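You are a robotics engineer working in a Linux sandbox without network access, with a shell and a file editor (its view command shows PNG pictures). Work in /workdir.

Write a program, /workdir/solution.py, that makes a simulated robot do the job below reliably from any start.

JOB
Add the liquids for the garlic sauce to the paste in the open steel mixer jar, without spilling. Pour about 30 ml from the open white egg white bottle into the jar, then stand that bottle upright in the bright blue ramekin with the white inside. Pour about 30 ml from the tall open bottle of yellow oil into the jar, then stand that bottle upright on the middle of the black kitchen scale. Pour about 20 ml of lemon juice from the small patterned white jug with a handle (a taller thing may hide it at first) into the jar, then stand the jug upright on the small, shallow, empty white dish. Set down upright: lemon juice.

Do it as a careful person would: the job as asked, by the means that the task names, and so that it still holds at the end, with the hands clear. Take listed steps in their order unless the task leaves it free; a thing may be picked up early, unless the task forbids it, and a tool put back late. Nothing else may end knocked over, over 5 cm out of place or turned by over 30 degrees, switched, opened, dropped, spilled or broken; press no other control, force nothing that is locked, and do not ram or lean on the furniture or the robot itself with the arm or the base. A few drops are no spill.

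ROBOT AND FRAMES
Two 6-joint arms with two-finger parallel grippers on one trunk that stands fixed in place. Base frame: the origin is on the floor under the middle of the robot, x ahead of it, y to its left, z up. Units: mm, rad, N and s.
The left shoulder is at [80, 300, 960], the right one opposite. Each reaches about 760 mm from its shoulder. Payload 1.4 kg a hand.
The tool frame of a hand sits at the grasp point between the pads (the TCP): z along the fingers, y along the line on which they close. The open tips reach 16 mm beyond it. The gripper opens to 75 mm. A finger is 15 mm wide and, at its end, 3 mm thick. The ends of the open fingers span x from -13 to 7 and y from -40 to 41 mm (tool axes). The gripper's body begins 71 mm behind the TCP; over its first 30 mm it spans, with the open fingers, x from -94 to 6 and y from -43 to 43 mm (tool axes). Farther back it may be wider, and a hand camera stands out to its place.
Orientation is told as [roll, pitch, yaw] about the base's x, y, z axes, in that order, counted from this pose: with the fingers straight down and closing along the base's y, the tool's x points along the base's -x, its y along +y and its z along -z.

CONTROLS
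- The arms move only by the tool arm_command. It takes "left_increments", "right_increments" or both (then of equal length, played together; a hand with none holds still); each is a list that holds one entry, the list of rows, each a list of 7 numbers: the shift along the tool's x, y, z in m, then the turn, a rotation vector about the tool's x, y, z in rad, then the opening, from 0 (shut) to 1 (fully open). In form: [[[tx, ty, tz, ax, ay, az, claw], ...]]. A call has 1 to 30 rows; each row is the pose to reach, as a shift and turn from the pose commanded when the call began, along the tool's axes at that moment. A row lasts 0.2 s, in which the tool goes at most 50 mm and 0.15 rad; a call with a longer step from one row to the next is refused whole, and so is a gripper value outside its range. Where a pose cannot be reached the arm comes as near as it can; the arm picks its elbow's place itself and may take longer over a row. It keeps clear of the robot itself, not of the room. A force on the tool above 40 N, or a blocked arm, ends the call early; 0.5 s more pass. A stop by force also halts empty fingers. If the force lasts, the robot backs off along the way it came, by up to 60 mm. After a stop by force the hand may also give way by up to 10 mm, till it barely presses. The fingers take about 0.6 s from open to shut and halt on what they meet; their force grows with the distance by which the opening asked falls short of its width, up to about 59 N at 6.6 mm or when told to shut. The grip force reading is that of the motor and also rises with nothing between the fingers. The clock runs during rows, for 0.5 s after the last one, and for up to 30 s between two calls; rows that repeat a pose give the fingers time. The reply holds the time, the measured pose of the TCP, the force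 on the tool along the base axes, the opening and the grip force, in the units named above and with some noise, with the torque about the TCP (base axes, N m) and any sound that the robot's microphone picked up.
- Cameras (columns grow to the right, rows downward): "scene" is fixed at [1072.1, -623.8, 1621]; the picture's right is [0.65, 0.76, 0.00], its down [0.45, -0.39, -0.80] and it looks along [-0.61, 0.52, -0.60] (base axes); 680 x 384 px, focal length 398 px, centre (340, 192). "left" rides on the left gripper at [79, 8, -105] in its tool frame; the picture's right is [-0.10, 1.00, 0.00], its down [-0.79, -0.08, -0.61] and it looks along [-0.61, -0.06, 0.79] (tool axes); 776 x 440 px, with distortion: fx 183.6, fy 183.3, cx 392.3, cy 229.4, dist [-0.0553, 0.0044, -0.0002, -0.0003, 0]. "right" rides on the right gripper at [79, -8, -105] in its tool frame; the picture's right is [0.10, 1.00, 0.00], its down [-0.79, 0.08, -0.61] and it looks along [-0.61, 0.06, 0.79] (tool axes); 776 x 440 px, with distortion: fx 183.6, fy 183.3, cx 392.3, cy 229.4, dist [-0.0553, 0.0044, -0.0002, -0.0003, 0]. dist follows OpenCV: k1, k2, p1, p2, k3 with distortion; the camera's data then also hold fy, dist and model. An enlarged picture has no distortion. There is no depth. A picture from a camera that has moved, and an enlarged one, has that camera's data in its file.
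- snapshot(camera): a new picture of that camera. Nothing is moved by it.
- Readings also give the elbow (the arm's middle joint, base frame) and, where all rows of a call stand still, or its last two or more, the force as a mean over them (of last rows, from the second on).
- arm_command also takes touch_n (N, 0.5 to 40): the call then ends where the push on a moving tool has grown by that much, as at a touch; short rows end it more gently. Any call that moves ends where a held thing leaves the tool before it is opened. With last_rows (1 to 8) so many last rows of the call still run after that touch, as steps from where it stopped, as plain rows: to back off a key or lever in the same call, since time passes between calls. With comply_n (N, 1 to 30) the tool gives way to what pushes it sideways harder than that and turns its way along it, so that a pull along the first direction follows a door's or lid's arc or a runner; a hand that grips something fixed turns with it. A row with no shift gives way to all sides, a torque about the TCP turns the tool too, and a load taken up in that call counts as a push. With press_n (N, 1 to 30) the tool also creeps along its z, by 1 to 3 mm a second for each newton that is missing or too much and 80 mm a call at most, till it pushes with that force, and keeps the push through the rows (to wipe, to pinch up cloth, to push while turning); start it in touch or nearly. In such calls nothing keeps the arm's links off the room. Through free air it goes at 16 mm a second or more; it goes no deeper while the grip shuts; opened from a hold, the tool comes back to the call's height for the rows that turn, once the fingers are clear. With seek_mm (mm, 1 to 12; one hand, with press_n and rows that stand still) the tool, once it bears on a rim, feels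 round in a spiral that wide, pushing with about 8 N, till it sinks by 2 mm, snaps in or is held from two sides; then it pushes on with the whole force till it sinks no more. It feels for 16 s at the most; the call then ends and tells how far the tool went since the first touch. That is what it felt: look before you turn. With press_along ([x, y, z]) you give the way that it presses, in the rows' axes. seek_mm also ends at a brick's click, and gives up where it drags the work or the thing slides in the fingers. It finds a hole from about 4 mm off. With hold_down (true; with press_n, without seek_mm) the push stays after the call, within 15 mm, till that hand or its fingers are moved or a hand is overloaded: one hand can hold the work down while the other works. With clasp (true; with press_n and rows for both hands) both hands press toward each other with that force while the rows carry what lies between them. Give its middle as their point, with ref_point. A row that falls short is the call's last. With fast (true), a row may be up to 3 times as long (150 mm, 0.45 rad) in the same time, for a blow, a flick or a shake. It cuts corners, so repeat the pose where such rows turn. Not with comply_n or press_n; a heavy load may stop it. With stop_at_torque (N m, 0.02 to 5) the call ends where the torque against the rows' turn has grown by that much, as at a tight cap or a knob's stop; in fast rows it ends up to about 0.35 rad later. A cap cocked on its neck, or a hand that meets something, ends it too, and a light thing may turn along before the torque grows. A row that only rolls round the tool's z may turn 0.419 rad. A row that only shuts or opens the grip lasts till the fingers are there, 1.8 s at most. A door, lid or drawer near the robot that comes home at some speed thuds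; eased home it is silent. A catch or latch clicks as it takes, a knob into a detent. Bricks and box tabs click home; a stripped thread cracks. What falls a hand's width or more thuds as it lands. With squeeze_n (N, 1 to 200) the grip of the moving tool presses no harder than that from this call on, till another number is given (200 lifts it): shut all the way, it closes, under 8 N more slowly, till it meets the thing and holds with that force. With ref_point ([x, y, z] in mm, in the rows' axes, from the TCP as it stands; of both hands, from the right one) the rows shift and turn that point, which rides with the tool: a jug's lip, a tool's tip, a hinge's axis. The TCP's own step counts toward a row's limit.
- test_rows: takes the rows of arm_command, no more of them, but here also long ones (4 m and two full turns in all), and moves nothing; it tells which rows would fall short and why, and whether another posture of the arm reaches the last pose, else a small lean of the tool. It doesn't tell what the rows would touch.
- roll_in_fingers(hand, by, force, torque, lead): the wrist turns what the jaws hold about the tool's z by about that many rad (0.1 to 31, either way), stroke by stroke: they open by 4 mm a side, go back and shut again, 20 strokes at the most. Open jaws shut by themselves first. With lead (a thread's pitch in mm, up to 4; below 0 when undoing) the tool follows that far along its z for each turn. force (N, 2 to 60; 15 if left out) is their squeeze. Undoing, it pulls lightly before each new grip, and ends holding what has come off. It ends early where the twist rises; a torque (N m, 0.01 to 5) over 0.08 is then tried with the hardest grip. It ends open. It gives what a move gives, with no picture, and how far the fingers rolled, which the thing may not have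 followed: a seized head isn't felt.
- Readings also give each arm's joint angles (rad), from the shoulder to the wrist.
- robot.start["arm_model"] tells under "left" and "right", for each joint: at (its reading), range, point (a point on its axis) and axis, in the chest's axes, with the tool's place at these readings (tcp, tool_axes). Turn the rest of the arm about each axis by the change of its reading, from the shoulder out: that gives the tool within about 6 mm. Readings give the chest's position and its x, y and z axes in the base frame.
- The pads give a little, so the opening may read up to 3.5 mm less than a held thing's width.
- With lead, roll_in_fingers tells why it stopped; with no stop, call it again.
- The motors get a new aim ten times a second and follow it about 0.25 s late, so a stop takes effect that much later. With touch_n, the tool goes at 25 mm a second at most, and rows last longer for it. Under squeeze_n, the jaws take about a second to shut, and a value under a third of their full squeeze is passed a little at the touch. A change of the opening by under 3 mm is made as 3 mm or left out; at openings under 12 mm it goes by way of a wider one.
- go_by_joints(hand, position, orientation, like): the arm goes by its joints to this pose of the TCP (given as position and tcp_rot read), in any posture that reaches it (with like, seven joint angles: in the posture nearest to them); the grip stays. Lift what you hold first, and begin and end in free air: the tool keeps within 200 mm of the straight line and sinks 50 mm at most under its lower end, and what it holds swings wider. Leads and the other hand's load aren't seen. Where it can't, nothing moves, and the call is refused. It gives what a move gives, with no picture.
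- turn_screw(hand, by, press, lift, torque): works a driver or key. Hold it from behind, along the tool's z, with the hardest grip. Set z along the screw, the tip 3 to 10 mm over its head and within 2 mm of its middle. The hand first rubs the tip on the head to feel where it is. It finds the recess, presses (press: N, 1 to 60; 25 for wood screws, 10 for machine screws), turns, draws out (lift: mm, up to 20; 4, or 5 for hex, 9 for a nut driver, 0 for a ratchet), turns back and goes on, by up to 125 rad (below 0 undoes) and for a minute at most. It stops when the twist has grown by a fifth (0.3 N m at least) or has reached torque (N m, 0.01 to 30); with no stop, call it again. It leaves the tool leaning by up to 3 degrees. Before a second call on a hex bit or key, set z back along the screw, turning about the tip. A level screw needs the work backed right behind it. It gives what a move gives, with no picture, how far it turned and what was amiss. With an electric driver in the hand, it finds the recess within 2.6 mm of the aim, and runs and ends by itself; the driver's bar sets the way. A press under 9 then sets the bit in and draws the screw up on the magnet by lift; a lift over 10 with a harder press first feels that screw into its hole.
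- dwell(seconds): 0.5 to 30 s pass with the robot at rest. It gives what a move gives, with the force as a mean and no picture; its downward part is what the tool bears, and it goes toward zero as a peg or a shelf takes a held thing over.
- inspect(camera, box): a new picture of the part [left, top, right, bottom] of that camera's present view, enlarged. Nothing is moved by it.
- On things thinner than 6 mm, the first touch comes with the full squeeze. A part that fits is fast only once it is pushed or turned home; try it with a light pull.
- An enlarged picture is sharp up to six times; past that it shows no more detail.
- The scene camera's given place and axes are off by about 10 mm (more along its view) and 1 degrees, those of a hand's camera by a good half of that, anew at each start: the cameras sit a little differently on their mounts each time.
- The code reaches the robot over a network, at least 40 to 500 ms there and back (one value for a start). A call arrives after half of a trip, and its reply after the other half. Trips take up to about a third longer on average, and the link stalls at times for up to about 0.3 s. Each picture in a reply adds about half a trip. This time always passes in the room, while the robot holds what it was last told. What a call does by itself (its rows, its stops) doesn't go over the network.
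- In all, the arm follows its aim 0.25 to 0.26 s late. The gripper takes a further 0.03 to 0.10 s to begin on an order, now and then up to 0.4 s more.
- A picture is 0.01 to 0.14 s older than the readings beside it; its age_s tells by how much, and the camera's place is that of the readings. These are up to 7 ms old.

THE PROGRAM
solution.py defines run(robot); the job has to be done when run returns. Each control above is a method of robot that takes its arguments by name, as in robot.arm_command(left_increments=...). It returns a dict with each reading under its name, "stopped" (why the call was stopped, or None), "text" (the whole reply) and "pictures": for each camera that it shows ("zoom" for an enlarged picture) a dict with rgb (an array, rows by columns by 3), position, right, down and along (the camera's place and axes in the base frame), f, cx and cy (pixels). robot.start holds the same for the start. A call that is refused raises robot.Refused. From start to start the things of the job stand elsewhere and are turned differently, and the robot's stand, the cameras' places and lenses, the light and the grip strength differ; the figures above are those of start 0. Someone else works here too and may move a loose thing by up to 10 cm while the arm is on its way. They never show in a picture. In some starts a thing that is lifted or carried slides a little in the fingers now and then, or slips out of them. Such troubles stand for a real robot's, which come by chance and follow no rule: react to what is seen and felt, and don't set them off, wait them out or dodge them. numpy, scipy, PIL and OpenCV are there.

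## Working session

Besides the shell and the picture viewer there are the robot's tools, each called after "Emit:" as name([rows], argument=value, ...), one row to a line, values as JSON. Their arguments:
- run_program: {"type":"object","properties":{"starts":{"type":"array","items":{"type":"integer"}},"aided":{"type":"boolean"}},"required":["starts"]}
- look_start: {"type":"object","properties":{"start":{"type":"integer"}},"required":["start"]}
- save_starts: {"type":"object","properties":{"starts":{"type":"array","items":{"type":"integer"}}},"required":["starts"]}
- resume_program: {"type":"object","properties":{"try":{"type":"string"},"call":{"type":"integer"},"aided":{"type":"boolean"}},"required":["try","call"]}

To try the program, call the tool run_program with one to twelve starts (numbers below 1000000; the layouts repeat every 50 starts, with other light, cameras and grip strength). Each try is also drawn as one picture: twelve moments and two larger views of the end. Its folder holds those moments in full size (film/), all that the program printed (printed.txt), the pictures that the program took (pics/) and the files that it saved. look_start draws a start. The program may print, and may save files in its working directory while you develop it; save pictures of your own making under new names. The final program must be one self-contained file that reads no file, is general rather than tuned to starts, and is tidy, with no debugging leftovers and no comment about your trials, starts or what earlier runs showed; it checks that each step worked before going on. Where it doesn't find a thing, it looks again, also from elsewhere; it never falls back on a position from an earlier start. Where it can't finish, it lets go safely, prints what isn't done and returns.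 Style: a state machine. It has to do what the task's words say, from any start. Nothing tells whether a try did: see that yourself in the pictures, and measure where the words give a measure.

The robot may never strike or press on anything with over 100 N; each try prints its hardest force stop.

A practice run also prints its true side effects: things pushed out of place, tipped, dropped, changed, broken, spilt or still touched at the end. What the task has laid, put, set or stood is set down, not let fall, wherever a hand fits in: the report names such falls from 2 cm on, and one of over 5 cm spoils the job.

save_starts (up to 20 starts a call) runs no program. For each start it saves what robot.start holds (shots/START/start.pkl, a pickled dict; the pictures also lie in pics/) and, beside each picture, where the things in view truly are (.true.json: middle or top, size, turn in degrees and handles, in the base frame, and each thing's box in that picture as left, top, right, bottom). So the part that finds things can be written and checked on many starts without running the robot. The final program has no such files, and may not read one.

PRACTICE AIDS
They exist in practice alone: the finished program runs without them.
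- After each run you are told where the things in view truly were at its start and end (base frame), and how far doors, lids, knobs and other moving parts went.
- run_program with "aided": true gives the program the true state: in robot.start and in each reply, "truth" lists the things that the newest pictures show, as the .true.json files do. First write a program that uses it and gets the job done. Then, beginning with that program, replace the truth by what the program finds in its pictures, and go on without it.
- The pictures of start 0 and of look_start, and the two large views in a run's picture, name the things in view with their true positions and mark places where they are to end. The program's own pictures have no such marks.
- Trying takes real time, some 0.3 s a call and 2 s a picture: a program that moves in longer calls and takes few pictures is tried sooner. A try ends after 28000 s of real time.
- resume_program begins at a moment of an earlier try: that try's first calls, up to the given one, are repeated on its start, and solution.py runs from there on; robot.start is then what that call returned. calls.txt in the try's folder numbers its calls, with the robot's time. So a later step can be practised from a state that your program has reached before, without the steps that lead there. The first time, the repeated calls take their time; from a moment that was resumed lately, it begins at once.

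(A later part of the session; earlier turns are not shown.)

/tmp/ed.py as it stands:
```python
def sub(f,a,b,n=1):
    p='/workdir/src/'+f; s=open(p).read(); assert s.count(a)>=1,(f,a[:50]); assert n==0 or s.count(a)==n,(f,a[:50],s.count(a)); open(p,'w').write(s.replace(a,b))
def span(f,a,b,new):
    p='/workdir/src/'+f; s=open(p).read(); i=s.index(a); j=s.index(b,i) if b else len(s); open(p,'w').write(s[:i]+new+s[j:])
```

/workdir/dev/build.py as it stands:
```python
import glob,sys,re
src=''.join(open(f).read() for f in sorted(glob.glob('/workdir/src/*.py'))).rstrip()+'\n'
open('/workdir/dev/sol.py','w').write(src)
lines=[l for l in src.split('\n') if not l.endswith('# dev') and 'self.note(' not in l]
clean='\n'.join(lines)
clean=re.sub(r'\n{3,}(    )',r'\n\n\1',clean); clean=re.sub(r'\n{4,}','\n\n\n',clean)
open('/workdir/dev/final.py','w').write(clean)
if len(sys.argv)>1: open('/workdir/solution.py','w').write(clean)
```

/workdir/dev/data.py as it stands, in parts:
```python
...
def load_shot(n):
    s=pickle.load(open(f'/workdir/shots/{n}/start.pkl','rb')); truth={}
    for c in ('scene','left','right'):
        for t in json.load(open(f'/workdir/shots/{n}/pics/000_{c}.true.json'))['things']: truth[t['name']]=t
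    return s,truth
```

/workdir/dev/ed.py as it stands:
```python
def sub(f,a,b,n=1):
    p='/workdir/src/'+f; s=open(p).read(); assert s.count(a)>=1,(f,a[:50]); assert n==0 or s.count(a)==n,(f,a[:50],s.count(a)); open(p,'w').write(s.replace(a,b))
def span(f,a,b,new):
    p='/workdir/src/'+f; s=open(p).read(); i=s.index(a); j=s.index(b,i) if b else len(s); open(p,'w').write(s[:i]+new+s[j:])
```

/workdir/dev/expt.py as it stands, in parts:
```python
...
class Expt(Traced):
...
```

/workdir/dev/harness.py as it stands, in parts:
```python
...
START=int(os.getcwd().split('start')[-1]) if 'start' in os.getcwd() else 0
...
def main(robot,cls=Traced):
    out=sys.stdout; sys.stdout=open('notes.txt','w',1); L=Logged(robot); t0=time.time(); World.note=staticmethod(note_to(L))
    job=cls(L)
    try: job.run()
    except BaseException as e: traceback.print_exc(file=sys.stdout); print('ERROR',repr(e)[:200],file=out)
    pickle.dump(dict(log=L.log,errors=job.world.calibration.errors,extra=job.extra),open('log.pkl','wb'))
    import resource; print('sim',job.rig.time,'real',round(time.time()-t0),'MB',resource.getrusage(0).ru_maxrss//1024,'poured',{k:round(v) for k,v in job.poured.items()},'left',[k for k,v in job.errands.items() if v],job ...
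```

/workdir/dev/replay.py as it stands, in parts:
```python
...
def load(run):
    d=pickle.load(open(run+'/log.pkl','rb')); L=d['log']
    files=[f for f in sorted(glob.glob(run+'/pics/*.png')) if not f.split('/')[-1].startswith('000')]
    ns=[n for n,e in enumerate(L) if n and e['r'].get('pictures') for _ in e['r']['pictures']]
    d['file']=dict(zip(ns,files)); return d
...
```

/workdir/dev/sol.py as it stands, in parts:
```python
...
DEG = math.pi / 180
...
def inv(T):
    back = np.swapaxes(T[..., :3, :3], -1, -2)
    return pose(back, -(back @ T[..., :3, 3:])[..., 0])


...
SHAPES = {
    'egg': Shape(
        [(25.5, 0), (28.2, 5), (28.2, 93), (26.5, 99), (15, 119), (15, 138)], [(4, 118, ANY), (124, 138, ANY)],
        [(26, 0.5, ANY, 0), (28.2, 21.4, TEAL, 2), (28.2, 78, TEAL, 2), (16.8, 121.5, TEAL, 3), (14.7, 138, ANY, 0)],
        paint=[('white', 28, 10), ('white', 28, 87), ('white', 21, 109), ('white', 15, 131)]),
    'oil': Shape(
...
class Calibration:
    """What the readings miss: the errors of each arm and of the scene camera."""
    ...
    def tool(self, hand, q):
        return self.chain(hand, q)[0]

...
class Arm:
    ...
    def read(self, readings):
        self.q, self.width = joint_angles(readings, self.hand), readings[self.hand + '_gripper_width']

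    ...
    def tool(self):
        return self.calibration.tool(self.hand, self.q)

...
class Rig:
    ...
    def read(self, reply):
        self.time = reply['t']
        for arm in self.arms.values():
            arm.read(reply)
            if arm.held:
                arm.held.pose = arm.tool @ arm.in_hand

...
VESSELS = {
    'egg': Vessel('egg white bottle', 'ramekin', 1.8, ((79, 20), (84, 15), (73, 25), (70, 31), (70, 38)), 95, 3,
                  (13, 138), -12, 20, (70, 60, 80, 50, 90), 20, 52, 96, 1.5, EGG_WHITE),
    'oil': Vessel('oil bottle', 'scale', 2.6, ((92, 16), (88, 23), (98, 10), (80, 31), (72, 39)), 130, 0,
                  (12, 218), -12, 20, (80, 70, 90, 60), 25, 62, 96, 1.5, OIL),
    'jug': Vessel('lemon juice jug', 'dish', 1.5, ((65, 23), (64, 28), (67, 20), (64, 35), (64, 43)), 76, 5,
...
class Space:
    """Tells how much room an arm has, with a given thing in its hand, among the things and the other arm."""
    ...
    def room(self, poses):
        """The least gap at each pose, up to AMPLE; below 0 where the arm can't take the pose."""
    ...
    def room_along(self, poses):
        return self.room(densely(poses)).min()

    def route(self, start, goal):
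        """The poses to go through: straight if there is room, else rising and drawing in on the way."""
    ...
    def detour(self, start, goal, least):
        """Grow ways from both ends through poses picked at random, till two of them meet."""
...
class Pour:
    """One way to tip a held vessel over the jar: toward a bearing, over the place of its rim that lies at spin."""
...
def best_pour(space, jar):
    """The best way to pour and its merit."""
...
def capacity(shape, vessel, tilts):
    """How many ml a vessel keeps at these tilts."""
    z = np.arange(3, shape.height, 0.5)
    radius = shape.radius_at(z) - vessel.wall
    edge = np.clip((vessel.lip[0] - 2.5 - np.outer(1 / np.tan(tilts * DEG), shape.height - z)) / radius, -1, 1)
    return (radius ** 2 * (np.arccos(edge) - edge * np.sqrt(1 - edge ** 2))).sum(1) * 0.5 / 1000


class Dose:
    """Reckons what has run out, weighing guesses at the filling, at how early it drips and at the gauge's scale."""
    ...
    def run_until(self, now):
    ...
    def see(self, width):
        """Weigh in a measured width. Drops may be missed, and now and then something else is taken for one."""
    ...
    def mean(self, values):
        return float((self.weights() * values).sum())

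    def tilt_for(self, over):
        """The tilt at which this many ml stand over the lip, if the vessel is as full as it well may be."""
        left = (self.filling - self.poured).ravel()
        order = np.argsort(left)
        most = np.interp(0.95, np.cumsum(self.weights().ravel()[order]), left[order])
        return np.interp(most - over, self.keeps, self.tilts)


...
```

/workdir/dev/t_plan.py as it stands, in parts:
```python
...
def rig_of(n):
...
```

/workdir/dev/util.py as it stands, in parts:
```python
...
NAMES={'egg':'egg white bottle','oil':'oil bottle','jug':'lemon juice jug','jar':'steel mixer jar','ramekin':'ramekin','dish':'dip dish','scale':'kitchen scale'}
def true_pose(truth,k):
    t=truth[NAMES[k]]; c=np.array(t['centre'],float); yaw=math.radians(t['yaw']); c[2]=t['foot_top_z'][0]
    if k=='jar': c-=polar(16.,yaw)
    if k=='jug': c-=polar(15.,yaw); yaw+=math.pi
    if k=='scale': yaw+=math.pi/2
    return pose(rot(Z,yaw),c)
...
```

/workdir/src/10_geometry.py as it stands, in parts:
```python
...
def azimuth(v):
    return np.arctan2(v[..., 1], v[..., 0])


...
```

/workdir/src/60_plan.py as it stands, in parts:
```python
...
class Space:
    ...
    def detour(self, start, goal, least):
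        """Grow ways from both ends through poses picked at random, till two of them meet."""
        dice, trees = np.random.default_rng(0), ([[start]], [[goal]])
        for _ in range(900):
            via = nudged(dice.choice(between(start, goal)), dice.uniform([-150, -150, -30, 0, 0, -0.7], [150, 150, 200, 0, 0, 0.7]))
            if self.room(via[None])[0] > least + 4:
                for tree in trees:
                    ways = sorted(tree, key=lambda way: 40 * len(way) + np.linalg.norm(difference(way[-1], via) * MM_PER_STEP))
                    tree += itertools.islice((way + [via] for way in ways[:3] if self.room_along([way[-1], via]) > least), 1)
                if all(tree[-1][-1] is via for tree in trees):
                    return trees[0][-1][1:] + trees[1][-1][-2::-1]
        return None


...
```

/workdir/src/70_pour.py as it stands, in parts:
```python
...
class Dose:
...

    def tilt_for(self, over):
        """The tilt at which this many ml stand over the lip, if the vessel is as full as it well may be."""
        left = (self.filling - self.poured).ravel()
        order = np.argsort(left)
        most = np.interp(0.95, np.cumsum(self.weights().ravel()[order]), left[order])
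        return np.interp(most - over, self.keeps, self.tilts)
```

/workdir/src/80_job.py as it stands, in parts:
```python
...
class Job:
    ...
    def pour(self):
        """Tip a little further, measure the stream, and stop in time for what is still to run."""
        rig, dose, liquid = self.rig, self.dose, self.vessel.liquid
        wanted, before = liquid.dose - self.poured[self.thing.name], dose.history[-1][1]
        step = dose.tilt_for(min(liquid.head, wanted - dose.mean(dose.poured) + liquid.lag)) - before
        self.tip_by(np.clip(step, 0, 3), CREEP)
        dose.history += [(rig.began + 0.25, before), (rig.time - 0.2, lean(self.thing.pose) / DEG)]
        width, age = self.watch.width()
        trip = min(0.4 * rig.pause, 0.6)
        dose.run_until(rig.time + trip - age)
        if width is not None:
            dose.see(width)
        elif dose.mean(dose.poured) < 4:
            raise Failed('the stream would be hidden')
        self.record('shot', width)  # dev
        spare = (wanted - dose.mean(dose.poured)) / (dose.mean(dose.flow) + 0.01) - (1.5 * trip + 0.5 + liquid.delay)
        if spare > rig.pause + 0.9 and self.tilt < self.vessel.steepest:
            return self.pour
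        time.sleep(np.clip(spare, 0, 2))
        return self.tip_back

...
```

```bash
cd /workdir/dev; cat > t_loop.py <<'E'
from util import *
import dataclasses,sys
rng=np.random.default_rng(1)
def sim(name,pause,fill,verbose=False):
    v=VESSELS[name]; L=v.liquid; tl=np.arange(100,30,-.25); keeps=L.bulk*capacity(SHAPES[name],v,tl)*math.exp(.05*rng.normal())
    lag=L.lag*math.exp(.25*rng.normal()); early=rng.uniform(0,L.early); sc=L.width*math.exp(.22*rng.normal())
    t=0; tilt=v.dry_tilt+3; d=Dose(SHAPES[name],v,t,tilt); H=[(0,tilt)]; S=dict(t=0,p=0,f=0,mx=0)
    def until(t1):
        while S['t']<t1:
            over=fill-S['p']-np.interp(-np.interp(S['t']-L.delay,*np.array(H).T),-tl,keeps)
            S['f']=max(over,0)/lag+L.drip*np.clip((over+early)/2,0,1)*math.exp(-S['p']/5.5); S['p']+=S['f']*.05; S['t']+=.05; S['mx']=max(S['mx'],S['f'])
    n=0; nw=0
    while True:
        step=np.clip(d.tilt_for(min(L.head,L.dose-d.mean(d.poured)+L.lag))-tilt,0,3); rows=math.ceil(step*DEG/0.1/.2+1e-6); rows+=min(rows-1,2)
        began=t+pause; t=began+.2*rows+.5; before=tilt; tilt+=step*(step>.1)+0.1*rng.normal()*(step>.1); H+=[(began+.25,before),(t-.2,tilt)]; d.history+=H[-2:]
        trip=.4*pause; until(t+trip-.07); d.run_until(t+trip-.07); n+=1
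        w=0 if rng.random()>.95*(1-math.exp(-S['f']/L.faint)) else sc*(S['f']+.08)**L.growth*math.exp(.45*rng.standard_t(5))
        nw+=S['f']>0.1; d.see(w)
        if verbose: print(f'{t:.1f} {tilt:.1f} f {S["f"]:.1f}/{d.mean(d.flow):.1f} p {S["p"]:.1f}/{d.mean(d.poured):.1f}')
        spare=(L.dose-d.mean(d.poured))/(d.mean(d.flow)+.01)-(1.5*trip+.5+L.delay)
        if not(spare>pause+.9 and tilt<v.steepest): break
    began=t+pause+np.clip(spare,0,2); t=began+1.3; H+=[(began+.25,tilt),(t-.2,tilt-10)]; d.history+=H[-2:]; until(t+1); d.run_until(t+1)
    return S['p'],d.mean(d.poured),S['mx'],n,nw
for name in VESSELS:
    for pause in .25,1.3:
        R=np.array([sim(name,pause,VESSELS[name].liquid.filling*rng.uniform(.75,1.35)) for _ in range(30)])
        print(name,pause,'true',R[:,0].mean().round(1),R[:,0].std().round(1),R[:,0].min().round(),R[:,0].max().round(),'est',R[:,1].mean().round(1),R[:,1].std().round(1),'peak',R[:,2].mean().round(1),R[:,2].max().round(1),'n',R[:,3:].mean(0))
E
time python3 t_loop.py
cat > t_route.py <<'E'
from t_plan import *
d=pickle.load(open('../runs/023_start11/log.pkl','rb')); log=d['log']
g=rig_of(11); g.world.calibration=Calibration(load_shot(11)[0])
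truth={}
for e in log[:217]:
    for t in e['r'].get('truth') or []: truth[t['name']]=t
    if 'right_joint angles' in e['r']: last=e['r']
T=g.world.things
for k,th in T.items(): th.pose=true_pose(truth,k)
T['jug'].pose=None
g.world.calibration.errors=d['errors']
for h,a in g.arms.items(): a.calibration=g.world.calibration; a.read(last)
a=g.arms['right']; t=truth[NAMES['jug']]; P=true_pose(truth,'jug'); ih=inv(a.tool)@P; print(ih[:3,3]); ih[1,3]=0; T['jug'].pose=a.tool@ih
sp=Space(g,a,(),T['jug'],ih,48); m,p=best_pour(sp,T['jar']); print(m,p.bearing/DEG,p.nearer,p.gap,sp.room(np.array([a.tool,p.tool(0)])))
t0=time.time(); r=sp.route(a.tool,p.tool(0)); print('route',None if r is None else (len(r),sp.room_along([a.tool,*r])),time.time()-t0)
for least in 9,14,18:
    t0=time.time(); r=sp.detour(a.tool,p.tool(0),min(least,sp.room(np.array([a.tool,p.tool(0)])).min()-1)); print('detour',None if r is None else (len(r),sp.room_along([a.tool,*r]),[x[:3,3] for x in [a.tool]+r]),time.time()-t0)
E
python3 t_route.py
```

```text
egg 0.25 true 28.5 4.0 20.0 40.0 est 29.3 0.1 peak 3.1 3.9 n [18.8  13.07]
egg 1.3 true 27.0 4.4 17.0 38.0 est 27.6 0.7 peak 3.1 4.0 n [11.5   6.23]
oil 0.25 true 29.4 6.7 12.0 50.0 est 29.5 0.2 peak 3.1 6.0 n [25.23 16.17]
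oil 1.3 true 28.2 5.7 16.0 41.0 est 28.6 0.5 peak 2.9 4.9 n [15.8  8.1]
jug 0.25 true 19.0 2.8 13.0 25.0 est 18.9 0.2 peak 2.3 3.0 n [12.63  9.93]
jug 1.3 true 18.2 3.8 13.0 33.0 est 18.0 0.5 peak 2.2 3.2 n [8.8  5.53]
[66.73  4.24 29.37]
-3.9731948879032153 -65.34410125591839 26 45 [35.   23.91]
route (3, np.float64(11.621512469777253)) 0.35907411575317383
detour (2, np.float64(23.913075532671847), [array([ 606.26, -352.52, 1031.77]), array([ 583.39,  -63.52, 1193.17]), array([ 516.94,  -71.12, 1151.82])]) 0.0650484561920166
detour (2, np.float64(23.913075532671847), [array([ 606.26, -352.52, 1031.77]), array([ 583.39,  -63.52, 1193.17]), array([ 516.94,  -71.12, 1151.82])]) 0.06432628631591797
detour (2, np.float64(23.913075532671847), [array([ 606.26, -352.52, 1031.77]), array([ 583.39,  -63.52, 1193.17]), array([ 516.94,  -71.12, 1151.82])]) 0.0644683837890625
real	0m4.434s
user	0m4.420s
sys	0m0.216s
```

```bash
cd /workdir/dev; cat > /tmp/e1.py <<'E'
import sys; sys.path.insert(0,'/workdir/dev')
from ed import *
sub('80_job.py','''        spare = (wanted - dose.mean(dose.poured)) / (dose.mean(dose.flow) + 0.01) - (1.5 * trip + 0.5 + liquid.delay)
''','''        spare = dose.time_to(wanted) - (1.5 * trip + 0.45 + liquid.delay)
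''')
sub('70_pour.py','''    def tilt_for(self, over):''','''    def time_to(self, amount):
        """How long it takes at the present tilt till this much has run out."""
        share = (amount - self.mean(self.poured)) / (self.mean(self.flow) * self.liquid.lag + 0.01)
        return -self.liquid.lag * math.log(max(1 - share, 0.01))

    def tilt_for(self, over):''')
E
python3 /tmp/e1.py; python3 build.py; sed -i 's|spare=(L.dose-d.mean(d.poured))/(d.mean(d.flow)+.01)-(1.5\*trip+.5+L.delay)|spare=d.time_to(L.dose)-(1.5*trip+.45+L.delay)|' t_loop.py; python3 t_loop.py
cat >> t_route.py <<'E'
for s in 1,-1:
  p=Pour(sp,T['jar'],129.28*DEG,azimuth(inv(ih)[:3,2])+s*85*DEG,15,33); ends=sp.room(np.array([a.tool,p.tool(0)])); print(ends)
  if ends.min()>0:
    t0=time.time(); r=sp.route(a.tool,p.tool(0)); print('route',None if r is None else (len(r),sp.room_along([a.tool,*r]),[x[:3,3] for x in [a.tool]+r]),time.time()-t0)
    t0=time.time(); r=sp.detour(a.tool,p.tool(0),min(9,ends.min()-2)); print('detour',None if r is None else (len(r),sp.room_along([a.tool,*r]),[x[:3,3] for x in [a.tool]+r]),time.time()-t0)
E
python3 t_route.py | tail -4
```

```text
egg 0.25 true 31.4 5.3 21.0 45.0 est 29.9 0.1 peak 3.5 6.1 n [19.83 14.  ]
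egg 1.3 true 29.2 4.0 19.0 36.0 est 29.8 0.0 peak 3.2 4.9 n [12.43  7.17]
oil 0.25 true 30.1 5.6 18.0 43.0 est 29.9 0.1 peak 3.1 6.0 n [25.73 17.37]
oil 1.3 true 30.9 7.0 21.0 50.0 est 30.0 0.4 peak 3.2 5.5 n [17.2   9.17]
jug 0.25 true 20.1 3.4 13.0 29.0 est 19.8 0.0 peak 2.4 3.2 n [14.33 10.93]
jug 1.3 true 19.5 2.5 15.0 25.0 est 19.9 0.1 peak 2.1 2.7 n [9.4 6.2]
[35.   12.61]
route (5, np.float64(12.608007276014277), [array([ 606.26, -352.52, 1031.77]), array([ 482.23, -257.71, 1117.4 ]), array([ 424.36, -192.42, 1136.98]), array([ 416.9 , -148.64, 1159.25]), array([ 461.15,   12.63, 1197.57]), array([ 545.8 ,  -96.75, 1154.78])]) 0.4180793762207031
detour (5, np.float64(12.608007276014277), [array([ 606.26, -352.52, 1031.77]), array([ 482.23, -257.71, 1117.4 ]), array([ 424.36, -192.42, 1136.98]), array([ 416.9 , -148.64, 1159.25]), array([ 461.15,   12.63, 1197.57]), array([ 545.8 ,  -96.75, 1154.78])]) 0.07296085357666016
[   -1.   -1054.04]
```

```bash
cd /workdir/dev; cat > /tmp/e1.py <<'E'
import sys; sys.path.insert(0,'/workdir/dev')
from ed import *
sub('60_plan.py',"dice.uniform([-150, -150, -30, 0, 0, -0.7], [150, 150, 200, 0, 0, 0.7])","dice.uniform([-160, -140, 0, 0, 0, -0.7], [30, 140, 160, 0, 0, 0.7])")
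E
python3 /tmp/e1.py; python3 build.py; python3 t_route.py | tail -3 | cut -c1-200; cd ..; cat > solution.py <<'E'
import sys; sys.path.insert(0,'/workdir/dev')
from expt import *
Expt.which={150:'egg',153:'jug'}.get(START)
def run(robot): main(robot,Expt if Expt.which else Traced)
E
```

```text
route (3, np.float64(10.749746972280715), [array([ 606.26, -352.52, 1031.77]), array([ 442.55, -248.53, 1146.24]), array([ 605.13, -184.31, 1191.76]), array([ 545.8 ,  -96.75, 1154.78])]) 0.3928661346
detour (3, np.float64(10.749746972280715), [array([ 606.26, -352.52, 1031.77]), array([ 442.55, -248.53, 1146.24]), array([ 605.13, -184.31, 1191.76]), array([ 545.8 ,  -96.75, 1154.78])]) 0.042836189
[   -1.   -1054.04]
```

Emit:
run_program(starts=[150,153,61,8], aided=true)

```text
start 150: the program ran to its end; ended at 406 s after 403 calls; force stops 0; side effects: none; picture: runs/025_start150/film.png
truly, at the start (base frame, mm): egg white bottle middle [506.0, 76.0, 969.0], turned -94.0 degrees; steel mixer jar middle [654.0, -20.0, 986.0], turned -180.0 degrees; ramekin middle [509.0, 238.0, 923.0], turned 171.0 degrees; oil bottle middle [620.0, -162.0, 1009.0], turned 151.0 degrees; kitchen scale pan top [598.0, -350.0, 918.0], turned -90.0 degrees; lemon juice jug middle [730.0, -225.0, 940.0], turned -90.0 degrees; dip dish middle [494.0, -175.0, 913.0], turned -171.0 degrees; kitchen scale tare button middle [494.0, -405.0, 919.0], slid to -0.0 (shut 0.0, open 2.0); kitchen scale middle [580.0, -350.0, 909.0], turned -90.0 degrees; egg white bottle cap middle [550.0, 350.0, 908.0], turned -90.0 degrees; lid clip middle [510.0, 591.0, 918.0], turned to 0.0 degrees (shut 0.0, open 95.0); top drawer middle [689.0, -58.0, 779.0], slid to 0.0 (shut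 0.0, open 475.0); lid clip middle [636.0, 534.0, 918.0], turned to 0.0 degrees (shut 0.0, open 95.0); salt pot middle [750.0, -515.0, 920.0], turned -90.0 degrees; domed lid middle [590.0, 600.0, 950.0], turned -90.0 degrees; small feed cap middle [590.0, 600.0, 1004.0], turned -90.0 degrees
truly, at the end (base frame, mm): egg white bottle middle [602.0, -352.0, 987.0], turned 100.0 degrees; steel mixer jar middle [654.0, -20.0, 986.0], turned -180.0 degrees; ramekin middle [509.0, 238.0, 923.0], turned 171.0 degrees; oil bottle middle [620.0, -162.0, 1009.0], turned 151.0 degrees; kitchen scale pan top [598.0, -350.0, 918.0], turned -90.0 degrees; lemon juice jug middle [730.0, -225.0, 940.0], turned -90.0 degrees; dip dish middle [494.0, -175.0, 913.0], turned -171.0 degrees; kitchen scale tare button middle [494.0, -405.0, 919.0], slid to -0.0 (shut 0.0, open 2.0); kitchen scale middle [580.0, -350.0, 909.0], turned -90.0 degrees; egg white bottle cap middle [550.0, 350.0, 908.0], turned -90.0 degrees; salt pot middle [750.0, -515.0, 920.0], turned -90.0 degrees; small feed cap middle [590.0, 600.0, 1004.0], turned -90.0 degrees; lid clip middle [510.0, 591.0, 918.0], turned to 0.0 degrees (shut 0.0, open 95.0); domed lid middle [590.0, 600.0, 950.0], turned -90.0 degrees; lid clip middle [636.0, 534.0, 918.0], turned to 0.0 degrees (shut 0.0, open 95.0)
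truly, parts that move: kitchen scale tare button slides from 0 (shut) to 2 (open) mm: -0 at the start, -0 to -0 on the way, -0 at the end; lid clip turns from 0 (shut) to 95 (open) degrees: 0 at the start, 0 to 0 on the way, 0 at the end; top drawer slides from 0 (shut) to 475 (open) mm: 0 at the start, 0 to 0 on the way, 0 at the end; lid clip turns from 0 (shut) to 95 (open) degrees: 0 at the start, 0 to 0 on the way, 0 at the end; speed dial turns from 0 (shut) to 120 (open) degrees: 0 at the start, 0 to 0 on the way, 0 at the end; overload reset button slides from 0 (shut) to 3 (open) mm: -0 at the start, -0 to -0 on the way, -0 at the end; drive coupler turns from 0 (shut) to 360 (open) degrees: -0 at the start, -0 to -0 on the way, -0 at the end; lid clip turns from 0 (shut) to 95 (open) degrees: 0 at the start, 0 to 0 on the way, 0 at the end
sim 405.8 real 2366 MB 392 poured {'egg': 0, 'oil': 0, 'jug': 0} left [] [('est', [29.8, 29.6, 29.8])]

start 153: the program ran to its end; ended at 482 s after 515 calls; force stops 0; side effects: none; picture: runs/025_start153/film.png
truly, at the start (base frame, mm): egg white bottle middle [419.0, 245.0, 969.0], turned -5.0 degrees; steel mixer jar middle [527.0, 11.0, 986.0], turned -179.0 degrees; ramekin middle [574.0, 319.0, 923.0], turned -45.0 degrees; oil bottle middle [572.0, -130.0, 1009.0], turned 97.0 degrees; kitchen scale pan top [498.0, -350.0, 918.0], turned -90.0 degrees; lemon juice jug middle [639.0, -228.0, 940.0], turned -88.0 degrees; dip dish middle [420.0, -148.0, 913.0], turned 36.0 degrees; kitchen scale tare button middle [394.0, -405.0, 919.0], slid to -0.0 (shut 0.0, open 2.0); egg white bottle cap middle [450.0, 350.0, 908.0], turned -90.0 degrees; kitchen scale middle [480.0, -350.0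, 909.0], turned -90.0 degrees; lid clip middle [410.0, 591.0, 918.0], turned to 0.0 degrees (shut 0.0, open 95.0); lid clip middle [536.0, 534.0, 918.0], turned to 0.0 degrees (shut 0.0, open 95.0); domed lid middle [490.0, 600.0, 950.0], turned -90.0 degrees; small feed cap middle [490.0, 600.0, 1004.0], turned -90.0 degrees; top drawer middle [589.0, -58.0, 779.0], slid to 0.0 (shut 0.0, open 475.0); salt pot middle [650.0, -515.0, 920.0], turned -90.0 degrees
truly, at the end (base frame, mm): egg white bottle middle [419.0, 245.0, 969.0], turned -5.0 degrees; steel mixer jar middle [527.0, 11.0, 986.0], turned -179.0 degrees; ramekin middle [574.0, 319.0, 923.0], turned -45.0 degrees; oil bottle middle [423.0, -147.0, 1017.0], turned 81.0 degrees; kitchen scale pan top [498.0, -350.0, 918.0], turned -90.0 degrees; lemon juice jug middle [514.0, -360.0, 958.0], turned -37.0 degrees; dip dish middle [420.0, -148.0, 913.0], turned 36.0 degrees; kitchen scale tare button middle [394.0, -405.0, 919.0], slid to -0.0 (shut 0.0, open 2.0); kitchen scale middle [480.0, -350.0, 909.0], turned -90.0 degrees; egg white bottle cap middle [450.0, 350.0, 908.0], turned -90.0 degrees; small feed cap middle [490.0, 600.0, 1004.0], turned -90.0 degrees; lid clip middle [410.0, 591.0, 918.0], turned to 0.0 degrees (shut 0.0, open 95.0); lid clip middle [536.0, 534.0, 918.0], turned to 0.0 degrees (shut 0.0, open 95.0); domed lid middle [490.0, 600.0, 950.0], turned -90.0 degrees; salt pot middle [650.0, -515.0, 920.0], turned -90.0 degrees; speed dial middle [662.0, 103.0, 970.0], turned to 0.0 degrees (shut 0.0, open 120.0)
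truly, parts that move: kitchen scale tare button slides from 0 (shut) to 2 (open) mm: -0 at the start, -0 to -0 on the way, -0 at the end; lid clip turns from 0 (shut) to 95 (open) degrees: 0 at the start, 0 to 0 on the way, 0 at the end; lid clip turns from 0 (shut) to 95 (open) degrees: 0 at the start, 0 to 0 on the way, 0 at the end; top drawer slides from 0 (shut) to 475 (open) mm: 0 at the start, 0 to 0 on the way, 0 at the end; speed dial turns from 0 (shut) to 120 (open) degrees: 0 at the start, 0 to 0 on the way, 0 at the end; drive coupler turns from 0 (shut) to 360 (open) degrees: -0 at the start, -0 to -0 on the way, -0 at the end; overload reset button slides from 0 (shut) to 3 (open) mm: -0 at the start, -0 to -0 on the way, -0 at the end; lid clip turns from 0 (shut) to 95 (open) degrees: 0 at the start, 0 to 0 on the way, 0 at the end
sim 481.2 real 2934 MB 378 poured {'egg': 0, 'oil': 0, 'jug': 0} left [] ['130 lift: stopped in row 8 (right hand): the held thing left the tool; the comma', '362 lift: stopped in row 9 (right hand): the held thing left the tool; the comma', '438 tip_back: only about 11 ml have run from the lemon juice jug', ('est', [19.9, 20.0, 20.1])]

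start 61: the program ran to its end; ended at 370 s after 375 calls; force stops 0; side effects: none; picture: runs/025_start61/film.png
truly, at the start (base frame, mm): egg white bottle middle [498.0, 159.0, 969.0], turned -141.0 degrees; steel mixer jar middle [654.0, -20.0, 986.0], turned -180.0 degrees; ramekin middle [653.0, 297.0, 923.0], turned -95.0 degrees; oil bottle middle [619.0, -175.0, 1009.0], turned -120.0 degrees; kitchen scale pan top [598.0, -350.0, 918.0], turned -90.0 degrees; lemon juice jug middle [716.0, -201.0, 940.0], turned 99.0 degrees; dip dish middle [510.0, -140.0, 913.0], turned -90.0 degrees; egg white bottle cap middle [550.0, 350.0, 908.0], turned -90.0 degrees; kitchen scale middle [580.0, -350.0, 909.0], turned -90.0 degrees; lid clip middle [510.0, 591.0, 918.0], turned to 0.0 degrees (shut 0.0, open 95.0); lid clip middle [636.0, 534.0, 918.0], turned to 0.0 degrees (shut 0.0, open 95.0); domed lid middle [590.0, 600.0, 950.0], turned -90.0 degrees; top drawer middle [689.0, -58.0, 779.0], slid to 0.0 (shut 0.0, open 475.0); salt pot middle [750.0, -515.0, 920.0], turned -90.0 degrees; speed dial middle [762.0, 103.0, 970.0], turned to 0.0 degrees (shut 0.0, open 120.0)
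truly, at the end (base frame, mm): egg white bottle middle [662.0, 292.0, 977.0], turned -124.0 degrees; steel mixer jar middle [654.0, -20.0, 986.0], turned 180.0 degrees; ramekin middle [653.0, 297.0, 923.0], turned -95.0 degrees; oil bottle middle [602.0, -353.0, 1027.0], turned -142.0 degrees; kitchen scale pan top [598.0, -350.0, 918.0], turned -90.0 degrees; lemon juice jug middle [521.0, -129.0, 948.0], turned 67.0 degrees; dip dish middle [510.0, -140.0, 913.0], turned -90.0 degrees; kitchen scale tare button middle [494.0, -405.0, 919.0], slid to -0.0 (shut 0.0, open 2.0); egg white bottle cap middle [550.0, 350.0, 908.0], turned -90.0 degrees; kitchen scale middle [580.0, -350.0, 909.0], turned -90.0 degrees; small feed cap middle [590.0, 600.0, 1004.0], turned -90.0 degrees; lid clip middle [510.0, 591.0, 918.0], turned to 0.0 degrees (shut 0.0, open 95.0); domed lid middle [590.0, 600.0, 950.0], turned -90.0 degrees; lid clip middle [636.0, 534.0, 918.0], turned to 0.0 degrees (shut 0.0, open 95.0)
truly, parts that move: lid clip turns from 0 (shut) to 95 (open) degrees: 0 at the start, 0 to 0 on the way, 0 at the end; lid clip turns from 0 (shut) to 95 (open) degrees: 0 at the start, 0 to 0 on the way, 0 at the end; top drawer slides from 0 (shut) to 475 (open) mm: 0 at the start, 0 to 0 on the way, 0 at the end; speed dial turns from 0 (shut) to 120 (open) degrees: 0 at the start, 0 to 0 on the way, 0 at the end; kitchen scale tare button slides from 0 (shut) to 2 (open) mm: -0 at the start, -0 to -0 on the way, -0 at the end; overload reset button slides from 0 (shut) to 3 (open) mm: -0 at the start, -0 to -0 on the way, -0 at the end; drive coupler turns from 0 (shut) to 360 (open) degrees: -0 at the start, -0 to -0 on the way, -0 at the end; lid clip turns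 from 0 (shut) to 95 (open) degrees: 0 at the start, 0 to 0 on the way, 0 at the end
sim 370.0 real 2258 MB 519 poured {'egg': 30, 'oil': 30, 'jug': 20} left [] ['244 reach_in: the jug is not where it was', '305 pour: the stream would be hidden', '308 tip_back: only about 0 ml have run from the lemon juice jug']

start 8: the program ran to its end; ended at 322 s after 315 calls; force stops 0; side effects: none; picture: runs/025_start8/film.png
truly, at the start (base frame, mm): egg white bottle middle [435.0, 125.0, 969.0], turned -135.0 degrees; steel mixer jar middle [554.0, -20.0, 986.0], turned -180.0 degrees; ramekin middle [584.0, 339.0, 923.0], turned -10.0 degrees; oil bottle middle [523.0, -149.0, 1009.0], turned -7.0 degrees; kitchen scale pan top [498.0, -350.0, 918.0], turned -90.0 degrees; lemon juice jug middle [626.0, -185.0, 940.0], turned 84.0 degrees; dip dish middle [410.0, -140.0, 913.0], turned -90.0 degrees; kitchen scale tare button middle [394.0, -405.0, 919.0], slid to -0.0 (shut 0.0, open 2.0); egg white bottle cap middle [450.0, 350.0, 908.0], turned -90.0 degrees; kitchen scale middle [480.0, -350.0, 909.0], turned -90.0 degrees; lid clip middle [410.0, 591.0, 918.0], turned to 0.0 degrees (shut 0.0, open 95.0); lid clip middle [536.0, 534.0, 918.0], turned to 0.0 degrees (shut 0.0, open 95.0); domed lid middle [490.0, 600.0, 950.0], turned -90.0 degrees; small feed cap middle [490.0, 600.0, 1004.0], turned -90.0 degrees; top drawer middle [589.0, -58.0, 779.0], slid to 0.0 (shut 0.0, open 475.0); salt pot middle [650.0, -515.0, 920.0], turned -90.0 degrees
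truly, at the end (base frame, mm): egg white bottle middle [586.0, 342.0, 977.0], turned -106.0 degrees; steel mixer jar middle [554.0, -20.0, 986.0], turned -180.0 degrees; ramekin middle [584.0, 339.0, 923.0], turned -10.0 degrees; oil bottle middle [502.0, -352.0, 1027.0], turned -42.0 degrees; kitchen scale pan top [498.0, -350.0, 918.0], turned -90.0 degrees; lemon juice jug middle [421.0, -126.0, 948.0], turned 72.0 degrees; dip dish middle [410.0, -140.0, 913.0], turned -90.0 degrees; kitchen scale tare button middle [394.0, -405.0, 919.0], slid to -0.0 (shut 0.0, open 2.0); egg white bottle cap middle [450.0, 350.0, 908.0], turned -90.0 degrees; kitchen scale middle [480.0, -350.0, 909.0], turned -90.0 degrees; small feed cap middle [490.0, 600.0, 1004.0], turned -90.0 degrees; lid clip middle [410.0, 591.0, 918.0], turned to 0.0 degrees (shut 0.0, open 95.0); lid clip middle [536.0, 534.0, 918.0], turned to 0.0 degrees (shut 0.0, open 95.0); domed lid middle [490.0, 600.0, 950.0], turned -90.0 degrees; salt pot middle [650.0, -515.0, 920.0], turned -90.0 degrees; speed dial middle [662.0, 103.0, 970.0], turned to 0.0 degrees (shut 0.0, open 120.0)
truly, parts that move: kitchen scale tare button slides from 0 (shut) to 2 (open) mm: -0 at the start, -0 to -0 on the way, -0 at the end; lid clip turns from 0 (shut) to 95 (open) degrees: 0 at the start, 0 to 0 on the way, 0 at the end; lid clip turns from 0 (shut) to 95 (open) degrees: 0 at the start, 0 to 0 on the way, 0 at the end; top drawer slides from 0 (shut) to 475 (open) mm: 0 at the start, 0 to 0 on the way, 0 at the end; speed dial turns from 0 (shut) to 120 (open) degrees: 0 at the start, 0 to 0 on the way, 0 at the end; lid clip turns from 0 (shut) to 95 (open) degrees: 0 at the start, 0 to 0 on the way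, 0 at the end; drive coupler turns from 0 (shut) to 360 (open) degrees: -0 at the start, -0 to -0 on the way, -0 at the end; overload reset button slides from 0 (shut) to 3 (open) mm: -0 at the start, -0 to -0 on the way, -0 at the end
sim 321.9 real 2182 MB 586 poured {'egg': 30, 'oil': 30, 'jug': 20} left [] []
```

```bash
cd /workdir; python3 - <<'E'
import cv2,numpy as np
rows=[np.hstack([cv2.resize(cv2.imread(f'runs/025_start{s}/w{k}.png'),None,fx=1.5,fy=1.5) for k in range(4)]) for s in (150,153)]
cv2.imwrite('pics/a.png',np.vstack(rows))
E
grep -E "   t |poured|pour |watch" runs/025_start150/notes.txt | awk '{$1=$1};1' | cut -c1-110 | awk '!/flow 0.00 model 0.0/' 
```

```text
91 pour 6.23 129.36 15 20 aside 80.00
105 watch 0.50 0.66 [-1.8 -0.8 -0.6 -0.2 -0.7 1.9]
106 STATE pour 132.20
120 t 145.60 cmd 76.00 tilt 75.21 flow 0.00 model 0.10 poured 0.05 fill 136.20 rows 122
122 t 147.50 cmd 78.54 tilt 77.65 flow 0.38 model 1.44 poured 0.75 fill 150.78 rows 114
124 t 148.60 cmd 79.38 tilt 78.67 flow 0.85 model 2.58 poured 2.49 fill 151.16 rows 114
126 t 149.60 cmd 79.74 tilt 79.10 flow 0.90 model 2.66 poured 4.74 fill 151.15 rows 114
128 t 150.70 cmd 80.13 tilt 79.10 flow 0.32 model 1.89 poured 6.92 fill 150.47 rows 114
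130 t 151.80 cmd 81.06 tilt 79.95 flow 1.00 model 2.84 poured 9.08 fill 150.51 rows 114
132 t 152.90 cmd 81.49 tilt 80.44 flow 1.59 model 2.97 poured 11.81 fill 150.31 rows 114
134 t 154.00 cmd 81.87 tilt 80.88 flow 0.34 model 3.01 poured 15.24 fill 150.80 rows 114
136 t 155.00 cmd 82.27 tilt 81.35 flow 1.24 model 3.20 poured 17.80 fill 150.68 rows 114
138 t 156.10 cmd 82.52 tilt 81.59 flow 1.26 model 2.82 poured 20.94 fill 150.43 rows 114
140 t 157.20 cmd 82.60 tilt 81.69 flow 0.79 model 2.37 poured 23.70 fill 150.51 rows 113
142 t 158.30 cmd 82.60 tilt 81.69 flow 0.41 model 1.82 poured 26.37 fill 150.91 rows 113
144 t 159.40 cmd 82.60 tilt 81.69 flow 0.00 model 1.41 poured 27.88 fill 150.69 rows 113
147 poured 29.81
199 pour 3.63 129.24 15 14 aside 80.00
213 watch 0.51 0.66 [-1.1 2.9 -0.5 -0.1 -0.6 1.3]
214 STATE pour 232.80
228 t 246.30 cmd 76.00 tilt 75.54 flow 0.00 model 0.11 poured 0.05 fill 135.03 rows 130
230 t 248.20 cmd 78.46 tilt 78.00 flow 0.00 model 0.18 poured 0.10 fill 124.48 rows 117
232 t 249.60 cmd 80.43 tilt 79.81 flow 0.00 model 0.22 poured 0.09 fill 114.69 rows 115
234 t 251.20 cmd 82.25 tilt 81.91 flow 0.91 model 2.67 poured 1.63 fill 126.01 rows 115
236 t 252.30 cmd 82.37 tilt 81.91 flow 0.00 model 1.57 poured 3.11 fill 123.30 rows 114
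238 t 253.30 cmd 83.20 tilt 82.89 flow 1.64 model 2.98 poured 5.19 fill 124.37 rows 113
240 t 254.40 cmd 83.35 tilt 82.89 flow 0.00 model 2.08 poured 7.33 fill 123.09 rows 113
242 t 255.50 cmd 84.06 tilt 83.86 flow 1.84 model 3.24 poured 9.81 fill 123.27 rows 109
244 t 256.60 cmd 84.19 tilt 83.86 flow 1.36 model 2.46 poured 13.08 fill 123.47 rows 109
246 t 257.70 cmd 84.80 tilt 84.41 flow 1.52 model 2.82 poured 15.63 fill 123.46 rows 109
248 t 258.80 cmd 85.27 tilt 84.82 flow 1.52 model 2.86 poured 18.46 fill 123.39 rows 109
250 t 259.80 cmd 85.60 tilt 85.49 flow 1.81 model 3.42 poured 21.00 fill 123.26 rows 107
252 t 260.90 cmd 85.60 tilt 85.49 flow 1.59 model 2.61 poured 24.19 fill 123.08 rows 107
254 t 262.10 cmd 85.60 tilt 85.49 flow 0.00 model 1.94 poured 26.70 fill 122.78 rows 107
257 poured 29.62
312 pour 0.04 144.08 26 20 aside 90.00
323 watch 0.50 0.65 [ 0.6 0.3 -3.9 -0.8 -1.3 2. ]
324 STATE pour 336.40
340 t 351.80 cmd 78.66 tilt 77.27 flow 0.00 model 0.16 poured 0.09 fill 127.91 rows 122
342 t 353.30 cmd 80.77 tilt 79.45 flow 0.00 model 0.23 poured 0.10 fill 116.91 rows 111
344 t 354.80 cmd 82.54 tilt 81.22 flow 0.00 model 0.27 poured 0.14 fill 106.68 rows 106
346 t 356.30 cmd 84.17 tilt 83.03 flow 0.00 model 0.36 poured 0.18 fill 95.81 rows 105
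348 t 357.80 cmd 85.52 tilt 84.20 flow 0.00 model 0.30 poured 0.20 fill 87.66 rows 102
350 t 359.30 cmd 87.12 tilt 85.94 flow 0.33 model 1.40 poured 0.68 fill 88.26 rows 91
352 t 360.40 cmd 87.96 tilt 86.85 flow 0.82 model 2.46 poured 2.31 fill 88.64 rows 82
354 t 361.40 cmd 88.39 tilt 86.85 flow 0.00 model 1.67 poured 3.72 fill 87.13 rows 82
356 t 362.50 cmd 89.37 tilt 88.43 flow 1.80 model 3.77 poured 6.09 fill 87.14 rows 82
358 t 363.60 cmd 89.37 tilt 88.43 flow 1.35 model 2.85 poured 9.58 fill 87.21 rows 82
360 t 364.70 cmd 89.76 tilt 88.93 flow 1.49 model 2.96 poured 12.44 fill 87.16 rows 82
362 t 365.80 cmd 90.14 tilt 89.14 flow 1.48 model 2.58 poured 15.30 fill 87.06 rows 82
364 t 366.90 cmd 90.79 tilt 89.90 flow 1.43 model 3.18 poured 18.02 fill 87.01 rows 82
366 t 368.00 cmd 91.03 tilt 89.90 flow 1.12 model 2.44 poured 21.06 fill 86.97 rows 82
368 t 369.10 cmd 91.31 tilt 90.68 flow 1.58 model 3.10 poured 23.48 fill 86.79 rows 82
370 t 370.10 cmd 91.31 tilt 90.68 flow 1.30 model 2.45 poured 26.03 fill 86.62 rows 82
372 t 371.20 cmd 91.31 tilt 90.68 flow 0.00 model 1.87 poured 28.22 fill 86.43 rows 82
375 poured 29.84
All three liquids are poured and their vessels stand in place.
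```

View /workdir/pics/a.png

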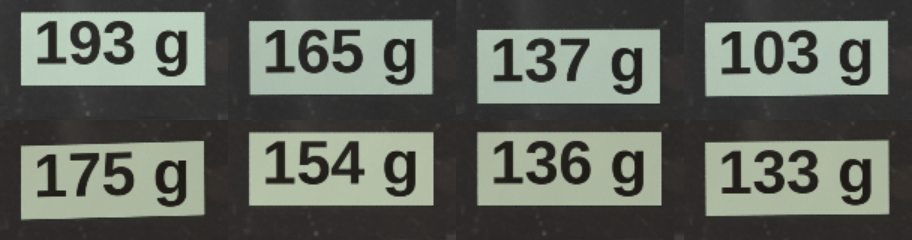

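```bash
cd /workdir; grep -E "   t |poured|pour |watch|STOP|held|closed|:" runs/025_start153/notes.txt | awk '{$1=$1};1' | cut -c1-110 | awk '!/flow 0.00 model 0.0/' 
```

```text
vs truth: shift [ 6.8 -0.4] egg[-0.6 2.4] oil[1.1 0.6] jug[ 0.4 -0.4]-1d jar[0. 0.]1d ramekin[1.1 2.4] dish[-0
38 closed 61.20
41 held 0.62 0.63 0.65 [ 0.3 -0.6 0.1 -0.3 -0.2 -0. ] 2.64 61.20
47 held 0.64 0.64 0.65 [ 0.3 -0.5 0.1 -0.3 -0.2 0. ] 2.64 61.20
54 held 0.65 0.67 0.65 [ 0.1 -0.6 -0. -0.5 -0.1 0. ] 2.15 61.20
79 closed 48.80
82 held 0.51 0.53 0.86 [-0.5 0. -0.9 0.5 -3.8 0. ] 1.53 48.80
88 held 0.51 0.53 0.86 [-0.5 0.2 -0.9 0.9 -3.8 0. ] 1.53 48.80
97 held 0.50 0.64 0.83 [-2. 0.3 -1.5 0.2 -0.8 0. ] 1.53 48.80
127 closed 51.30
129 STOPPED stopped in row 8 (right hand): the held thing left the tool; the commanded pose is now the measure
lift: stopped in row 8 (right hand): the held thing left the tool; the commanded pose is now the measured one
155 closed 49.60
158 held 0.62 0.64 0.84 [ 0.3 -0.2 -0.1 -0.4 -2.1 0. ] 1.85 49.60
163 pour 3.94 137.41 15 45 aside 69.00
170 held 0.48 0.49 0.85 [ 0.7 -0.3 -0.5 1.8 -1.4 -0. ] 2.03 49.60
172 held 0.50 0.53 0.86 [-0.1 -1.5 0.6 0.8 -1.3 -0. ] 0.83 49.60
174 watch 0.53 0.82 [ 5.7 -6.8 1.8 -0.5 -0.9 -0.8]
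175 STATE pour 175.70
187 t 186.10 cmd 68.00 tilt 67.62 flow 0.19 model 0.97 poured 0.47 fill 51.63 rows 192
189 t 187.10 cmd 68.95 tilt 68.29 flow 0.40 model 1.25 poured 1.57 fill 52.16 rows 192
191 t 188.40 cmd 70.18 tilt 69.43 flow 0.88 model 1.60 poured 3.32 fill 52.55 rows 192
193 t 189.30 cmd 71.24 tilt 70.77 flow 0.79 model 1.98 poured 4.77 fill 52.59 rows 192
195 t 190.30 cmd 71.73 tilt 71.31 flow 0.20 model 1.93 poured 6.80 fill 52.65 rows 192
197 t 191.20 cmd 72.69 tilt 72.28 flow 1.67 model 1.95 poured 8.23 fill 52.52 rows 192
199 t 192.10 cmd 73.44 tilt 72.96 flow 0.74 model 2.00 poured 9.99 fill 52.46 rows 192
201 t 193.10 cmd 74.37 tilt 73.87 flow 0.79 model 2.07 poured 11.83 fill 52.38 rows 192
203 t 194.00 cmd 75.32 tilt 74.91 flow 0.72 model 2.13 poured 13.47 fill 52.35 rows 192
205 t 194.90 cmd 76.01 tilt 75.38 flow 0.56 model 2.01 poured 15.41 fill 52.41 rows 192
207 t 195.80 cmd 76.49 tilt 76.05 flow 0.87 model 1.87 poured 16.96 fill 52.29 rows 192
209 t 196.70 cmd 76.49 tilt 76.05 flow 0.17 model 1.52 poured 18.79 fill 52.51 rows 192
212 poured 19.88
219 held 0.44 0.51 0.87 [ 0.6 -0.5 -0.5 1.7 -1.4 -0. ] 1.21 49.40
228 held 0.59 0.61 0.83 [-1. 0. -2.8 -0.1 -0. -0. ] 1.45 48.50
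257 closed 48.80
260 held 0.54 0.57 0.91 [ 0.3 0.7 -0.5 0.8 -1.3 0. ] 1.43 48.80
265 pour 5.94 137.79 15 20 aside 61.00
272 held 0.39 0.88 0.19 [ 2.6 -0.8 -35.9 3.1 -1.4 0. ] 1.85 48.80
274 held 0.58 0.58 0.92 [ 0. -1. 0.2 0.9 -0.3 0. ] 0.91 48.80
276 watch 0.48 0.78 [ 5.1 -0.8 -2.7 -0.5 -0.7 0.3]
277 STATE pour 265.20
289 t 275.60 cmd 68.00 tilt 67.20 flow 0.00 model 0.14 poured 0.07 fill 44.84 rows 195
291 t 277.30 cmd 70.74 tilt 69.89 flow 0.00 model 0.19 poured 0.11 fill 39.54 rows 172
293 t 279.10 cmd 73.12 tilt 72.08 flow 0.00 model 0.20 poured 0.14 fill 34.84 rows 159
295 t 280.80 cmd 75.75 tilt 74.89 flow 0.00 model 0.31 poured 0.20 fill 29.90 rows 142
297 t 282.10 cmd 77.75 tilt 77.03 flow 0.56 model 1.43 poured 1.17 fill 32.10 rows 135
299 t 283.00 cmd 78.54 tilt 77.48 flow 0.58 model 1.42 poured 2.57 fill 32.34 rows 124
301 t 284.30 cmd 79.86 tilt 79.09 flow 0.79 model 1.83 poured 4.43 fill 32.41 rows 117
303 t 285.20 cmd 80.83 tilt 80.16 flow 1.57 model 1.89 poured 5.99 fill 32.40 rows 117
305 t 286.10 cmd 81.70 tilt 80.89 flow 0.75 model 1.86 poured 7.64 fill 32.39 rows 111
307 t 287.20 cmd 82.87 tilt 82.40 flow 1.65 model 2.27 poured 9.60 fill 32.19 rows 111
309 t 288.20 cmd 83.86 tilt 83.36 flow 1.48 model 2.11 poured 11.34 fill 32.00 rows 106
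311 t 289.50 cmd 85.09 tilt 84.41 flow 0.49 model 1.92 poured 13.86 fill 32.17 rows 100
313 t 290.80 cmd 86.80 tilt 86.04 flow 0.68 model 2.02 poured 16.23 fill 32.23 rows 94
316 poured 19.96
323 held 0.42 0.46 0.71 [ 0.5 1.5 -0.7 2.4 -0.5 0. ] 1.40 48.60
332 held 0.59 0.61 0.91 [ 1.7 -0.1 -0.1 -0. -1.1 0. ] 1.23 48.60
359 closed 48.50
361 STOPPED stopped in row 9 (right hand): the held thing left the tool; the commanded pose is now the measure
lift: stopped in row 9 (right hand): the held thing left the tool; the commanded pose is now the measured one
385 closed 49.80
388 held 0.57 0.61 0.90 [ 2.2 -1.3 0.6 -1.1 -0.5 -0. ] 1.35 49.80
393 pour 3.21 122.31 0 45 aside 77.00
400 held 0.56 0.43 0.94 [-0.8 -1.4 -0.7 -0.6 0.7 -0. ] 1.55 49.80
402 held 0.56 0.60 0.90 [ 2.2 1.4 1. 0.1 -1.7 -0. ] 0.67 49.80
404 watch 0.57 0.70 [-0.1 -7. 1.7 -1.1 -1. -0.6]
405 STATE pour 381.00
415 t 389.60 cmd 65.00 tilt 64.82 flow 0.00 model 0.10 poured 0.04 fill 49.20 rows 147
417 t 391.30 cmd 68.00 tilt 67.67 flow 0.00 model 0.15 poured 0.08 fill 43.91 rows 147
419 t 393.00 cmd 70.62 tilt 70.34 flow 0.00 model 0.20 poured 0.12 fill 38.72 rows 147
421 t 394.70 cmd 72.98 tilt 72.78 flow 0.00 model 0.23 poured 0.16 fill 33.81 rows 147
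423 t 396.00 cmd 75.30 tilt 75.01 flow 0.00 model 0.25 poured 0.13 fill 29.46 rows 147
425 t 397.70 cmd 77.65 tilt 77.78 flow 0.00 model 0.43 poured 0.31 fill 25.15 rows 147
427 t 399.00 cmd 79.54 tilt 79.34 flow 0.00 model 0.35 poured 0.27 fill 22.20 rows 144
429 t 400.70 cmd 82.39 tilt 82.29 flow 0.00 model 1.56 poured 1.36 fill 21.78 rows 117
431 t 402.00 cmd 83.87 tilt 83.79 flow 0.13 model 1.72 poured 3.10 fill 21.41 rows 115
433 t 403.30 cmd 85.52 tilt 85.38 flow 0.09 model 1.84 poured 5.07 fill 21.20 rows 115
435 t 404.60 cmd 87.27 tilt 87.17 flow 0.56 model 1.98 poured 7.34 fill 21.23 rows 115
438 poured 10.98
tip back: only about 11 ml have run from the lemon juice jug
439 held 0.54 0.58 0.93 [ 2.3 -0.3 0.2 -1.1 -1.5 0. ] 1.47 49.60
445 pour 3.16 122.55 0 45 aside 77.00
448 held 0.51 0.55 0.93 [ 3.1 -0.1 0.5 -0.8 -3.3 0. ] 1.32 49.60
450 held 0.55 0.59 0.91 [ 2.6 1.4 1.3 0. -3.4 -0. ] 1.19 49.60
452 watch 0.45 0.90 [-1.3 -7.5 3.4 -0.1 -0.4 6.8]
453 STATE pour 424.90
465 t 435.30 cmd 68.00 tilt 67.90 flow 0.00 model 0.16 poured 0.08 fill 43.53 rows 135
467 t 437.00 cmd 70.47 tilt 70.47 flow 0.00 model 0.19 poured 0.12 fill 38.42 rows 135
469 t 438.60 cmd 72.90 tilt 73.05 flow 0.00 model 0.24 poured 0.16 fill 33.45 rows 135
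471 t 439.90 cmd 75.06 tilt 75.17 flow 0.00 model 0.24 poured 0.14 fill 29.19 rows 135
473 t 441.60 cmd 77.45 tilt 77.44 flow 0.00 model 0.33 poured 0.25 fill 25.26 rows 135
475 t 443.30 cmd 79.82 tilt 79.81 flow 0.00 model 0.54 poured 0.44 fill 22.31 rows 135
477 t 444.60 cmd 82.08 tilt 82.09 flow 0.00 model 1.44 poured 1.21 fill 21.69 rows 135
479 t 445.90 cmd 83.45 tilt 83.55 flow 0.00 model 1.68 poured 2.95 fill 21.48 rows 135
481 t 447.20 cmd 84.96 tilt 84.81 flow 0.00 model 1.66 poured 4.82 fill 21.33 rows 135
483 t 448.10 cmd 85.69 tilt 85.68 flow 0.00 model 1.56 poured 6.08 fill 21.18 rows 135
485 t 449.00 cmd 85.82 tilt 85.67 flow 0.00 model 1.25 poured 7.24 fill 20.98 rows 135
487 t 449.90 cmd 86.25 tilt 86.13 flow 0.00 model 1.05 poured 8.03 fill 20.77 rows 135
490 poured 20.06
497 held 0.54 0.40 0.96 [-4.8 -2.2 -1.1 -0.1 3.3 -0. ] 1.37 49.60
503 held 0.53 0.61 0.94 [-0.5 -2. -2.9 -2.1 2.1 0. ] 1.35 48.30
All three liquids are poured and their vessels stand in place.
```

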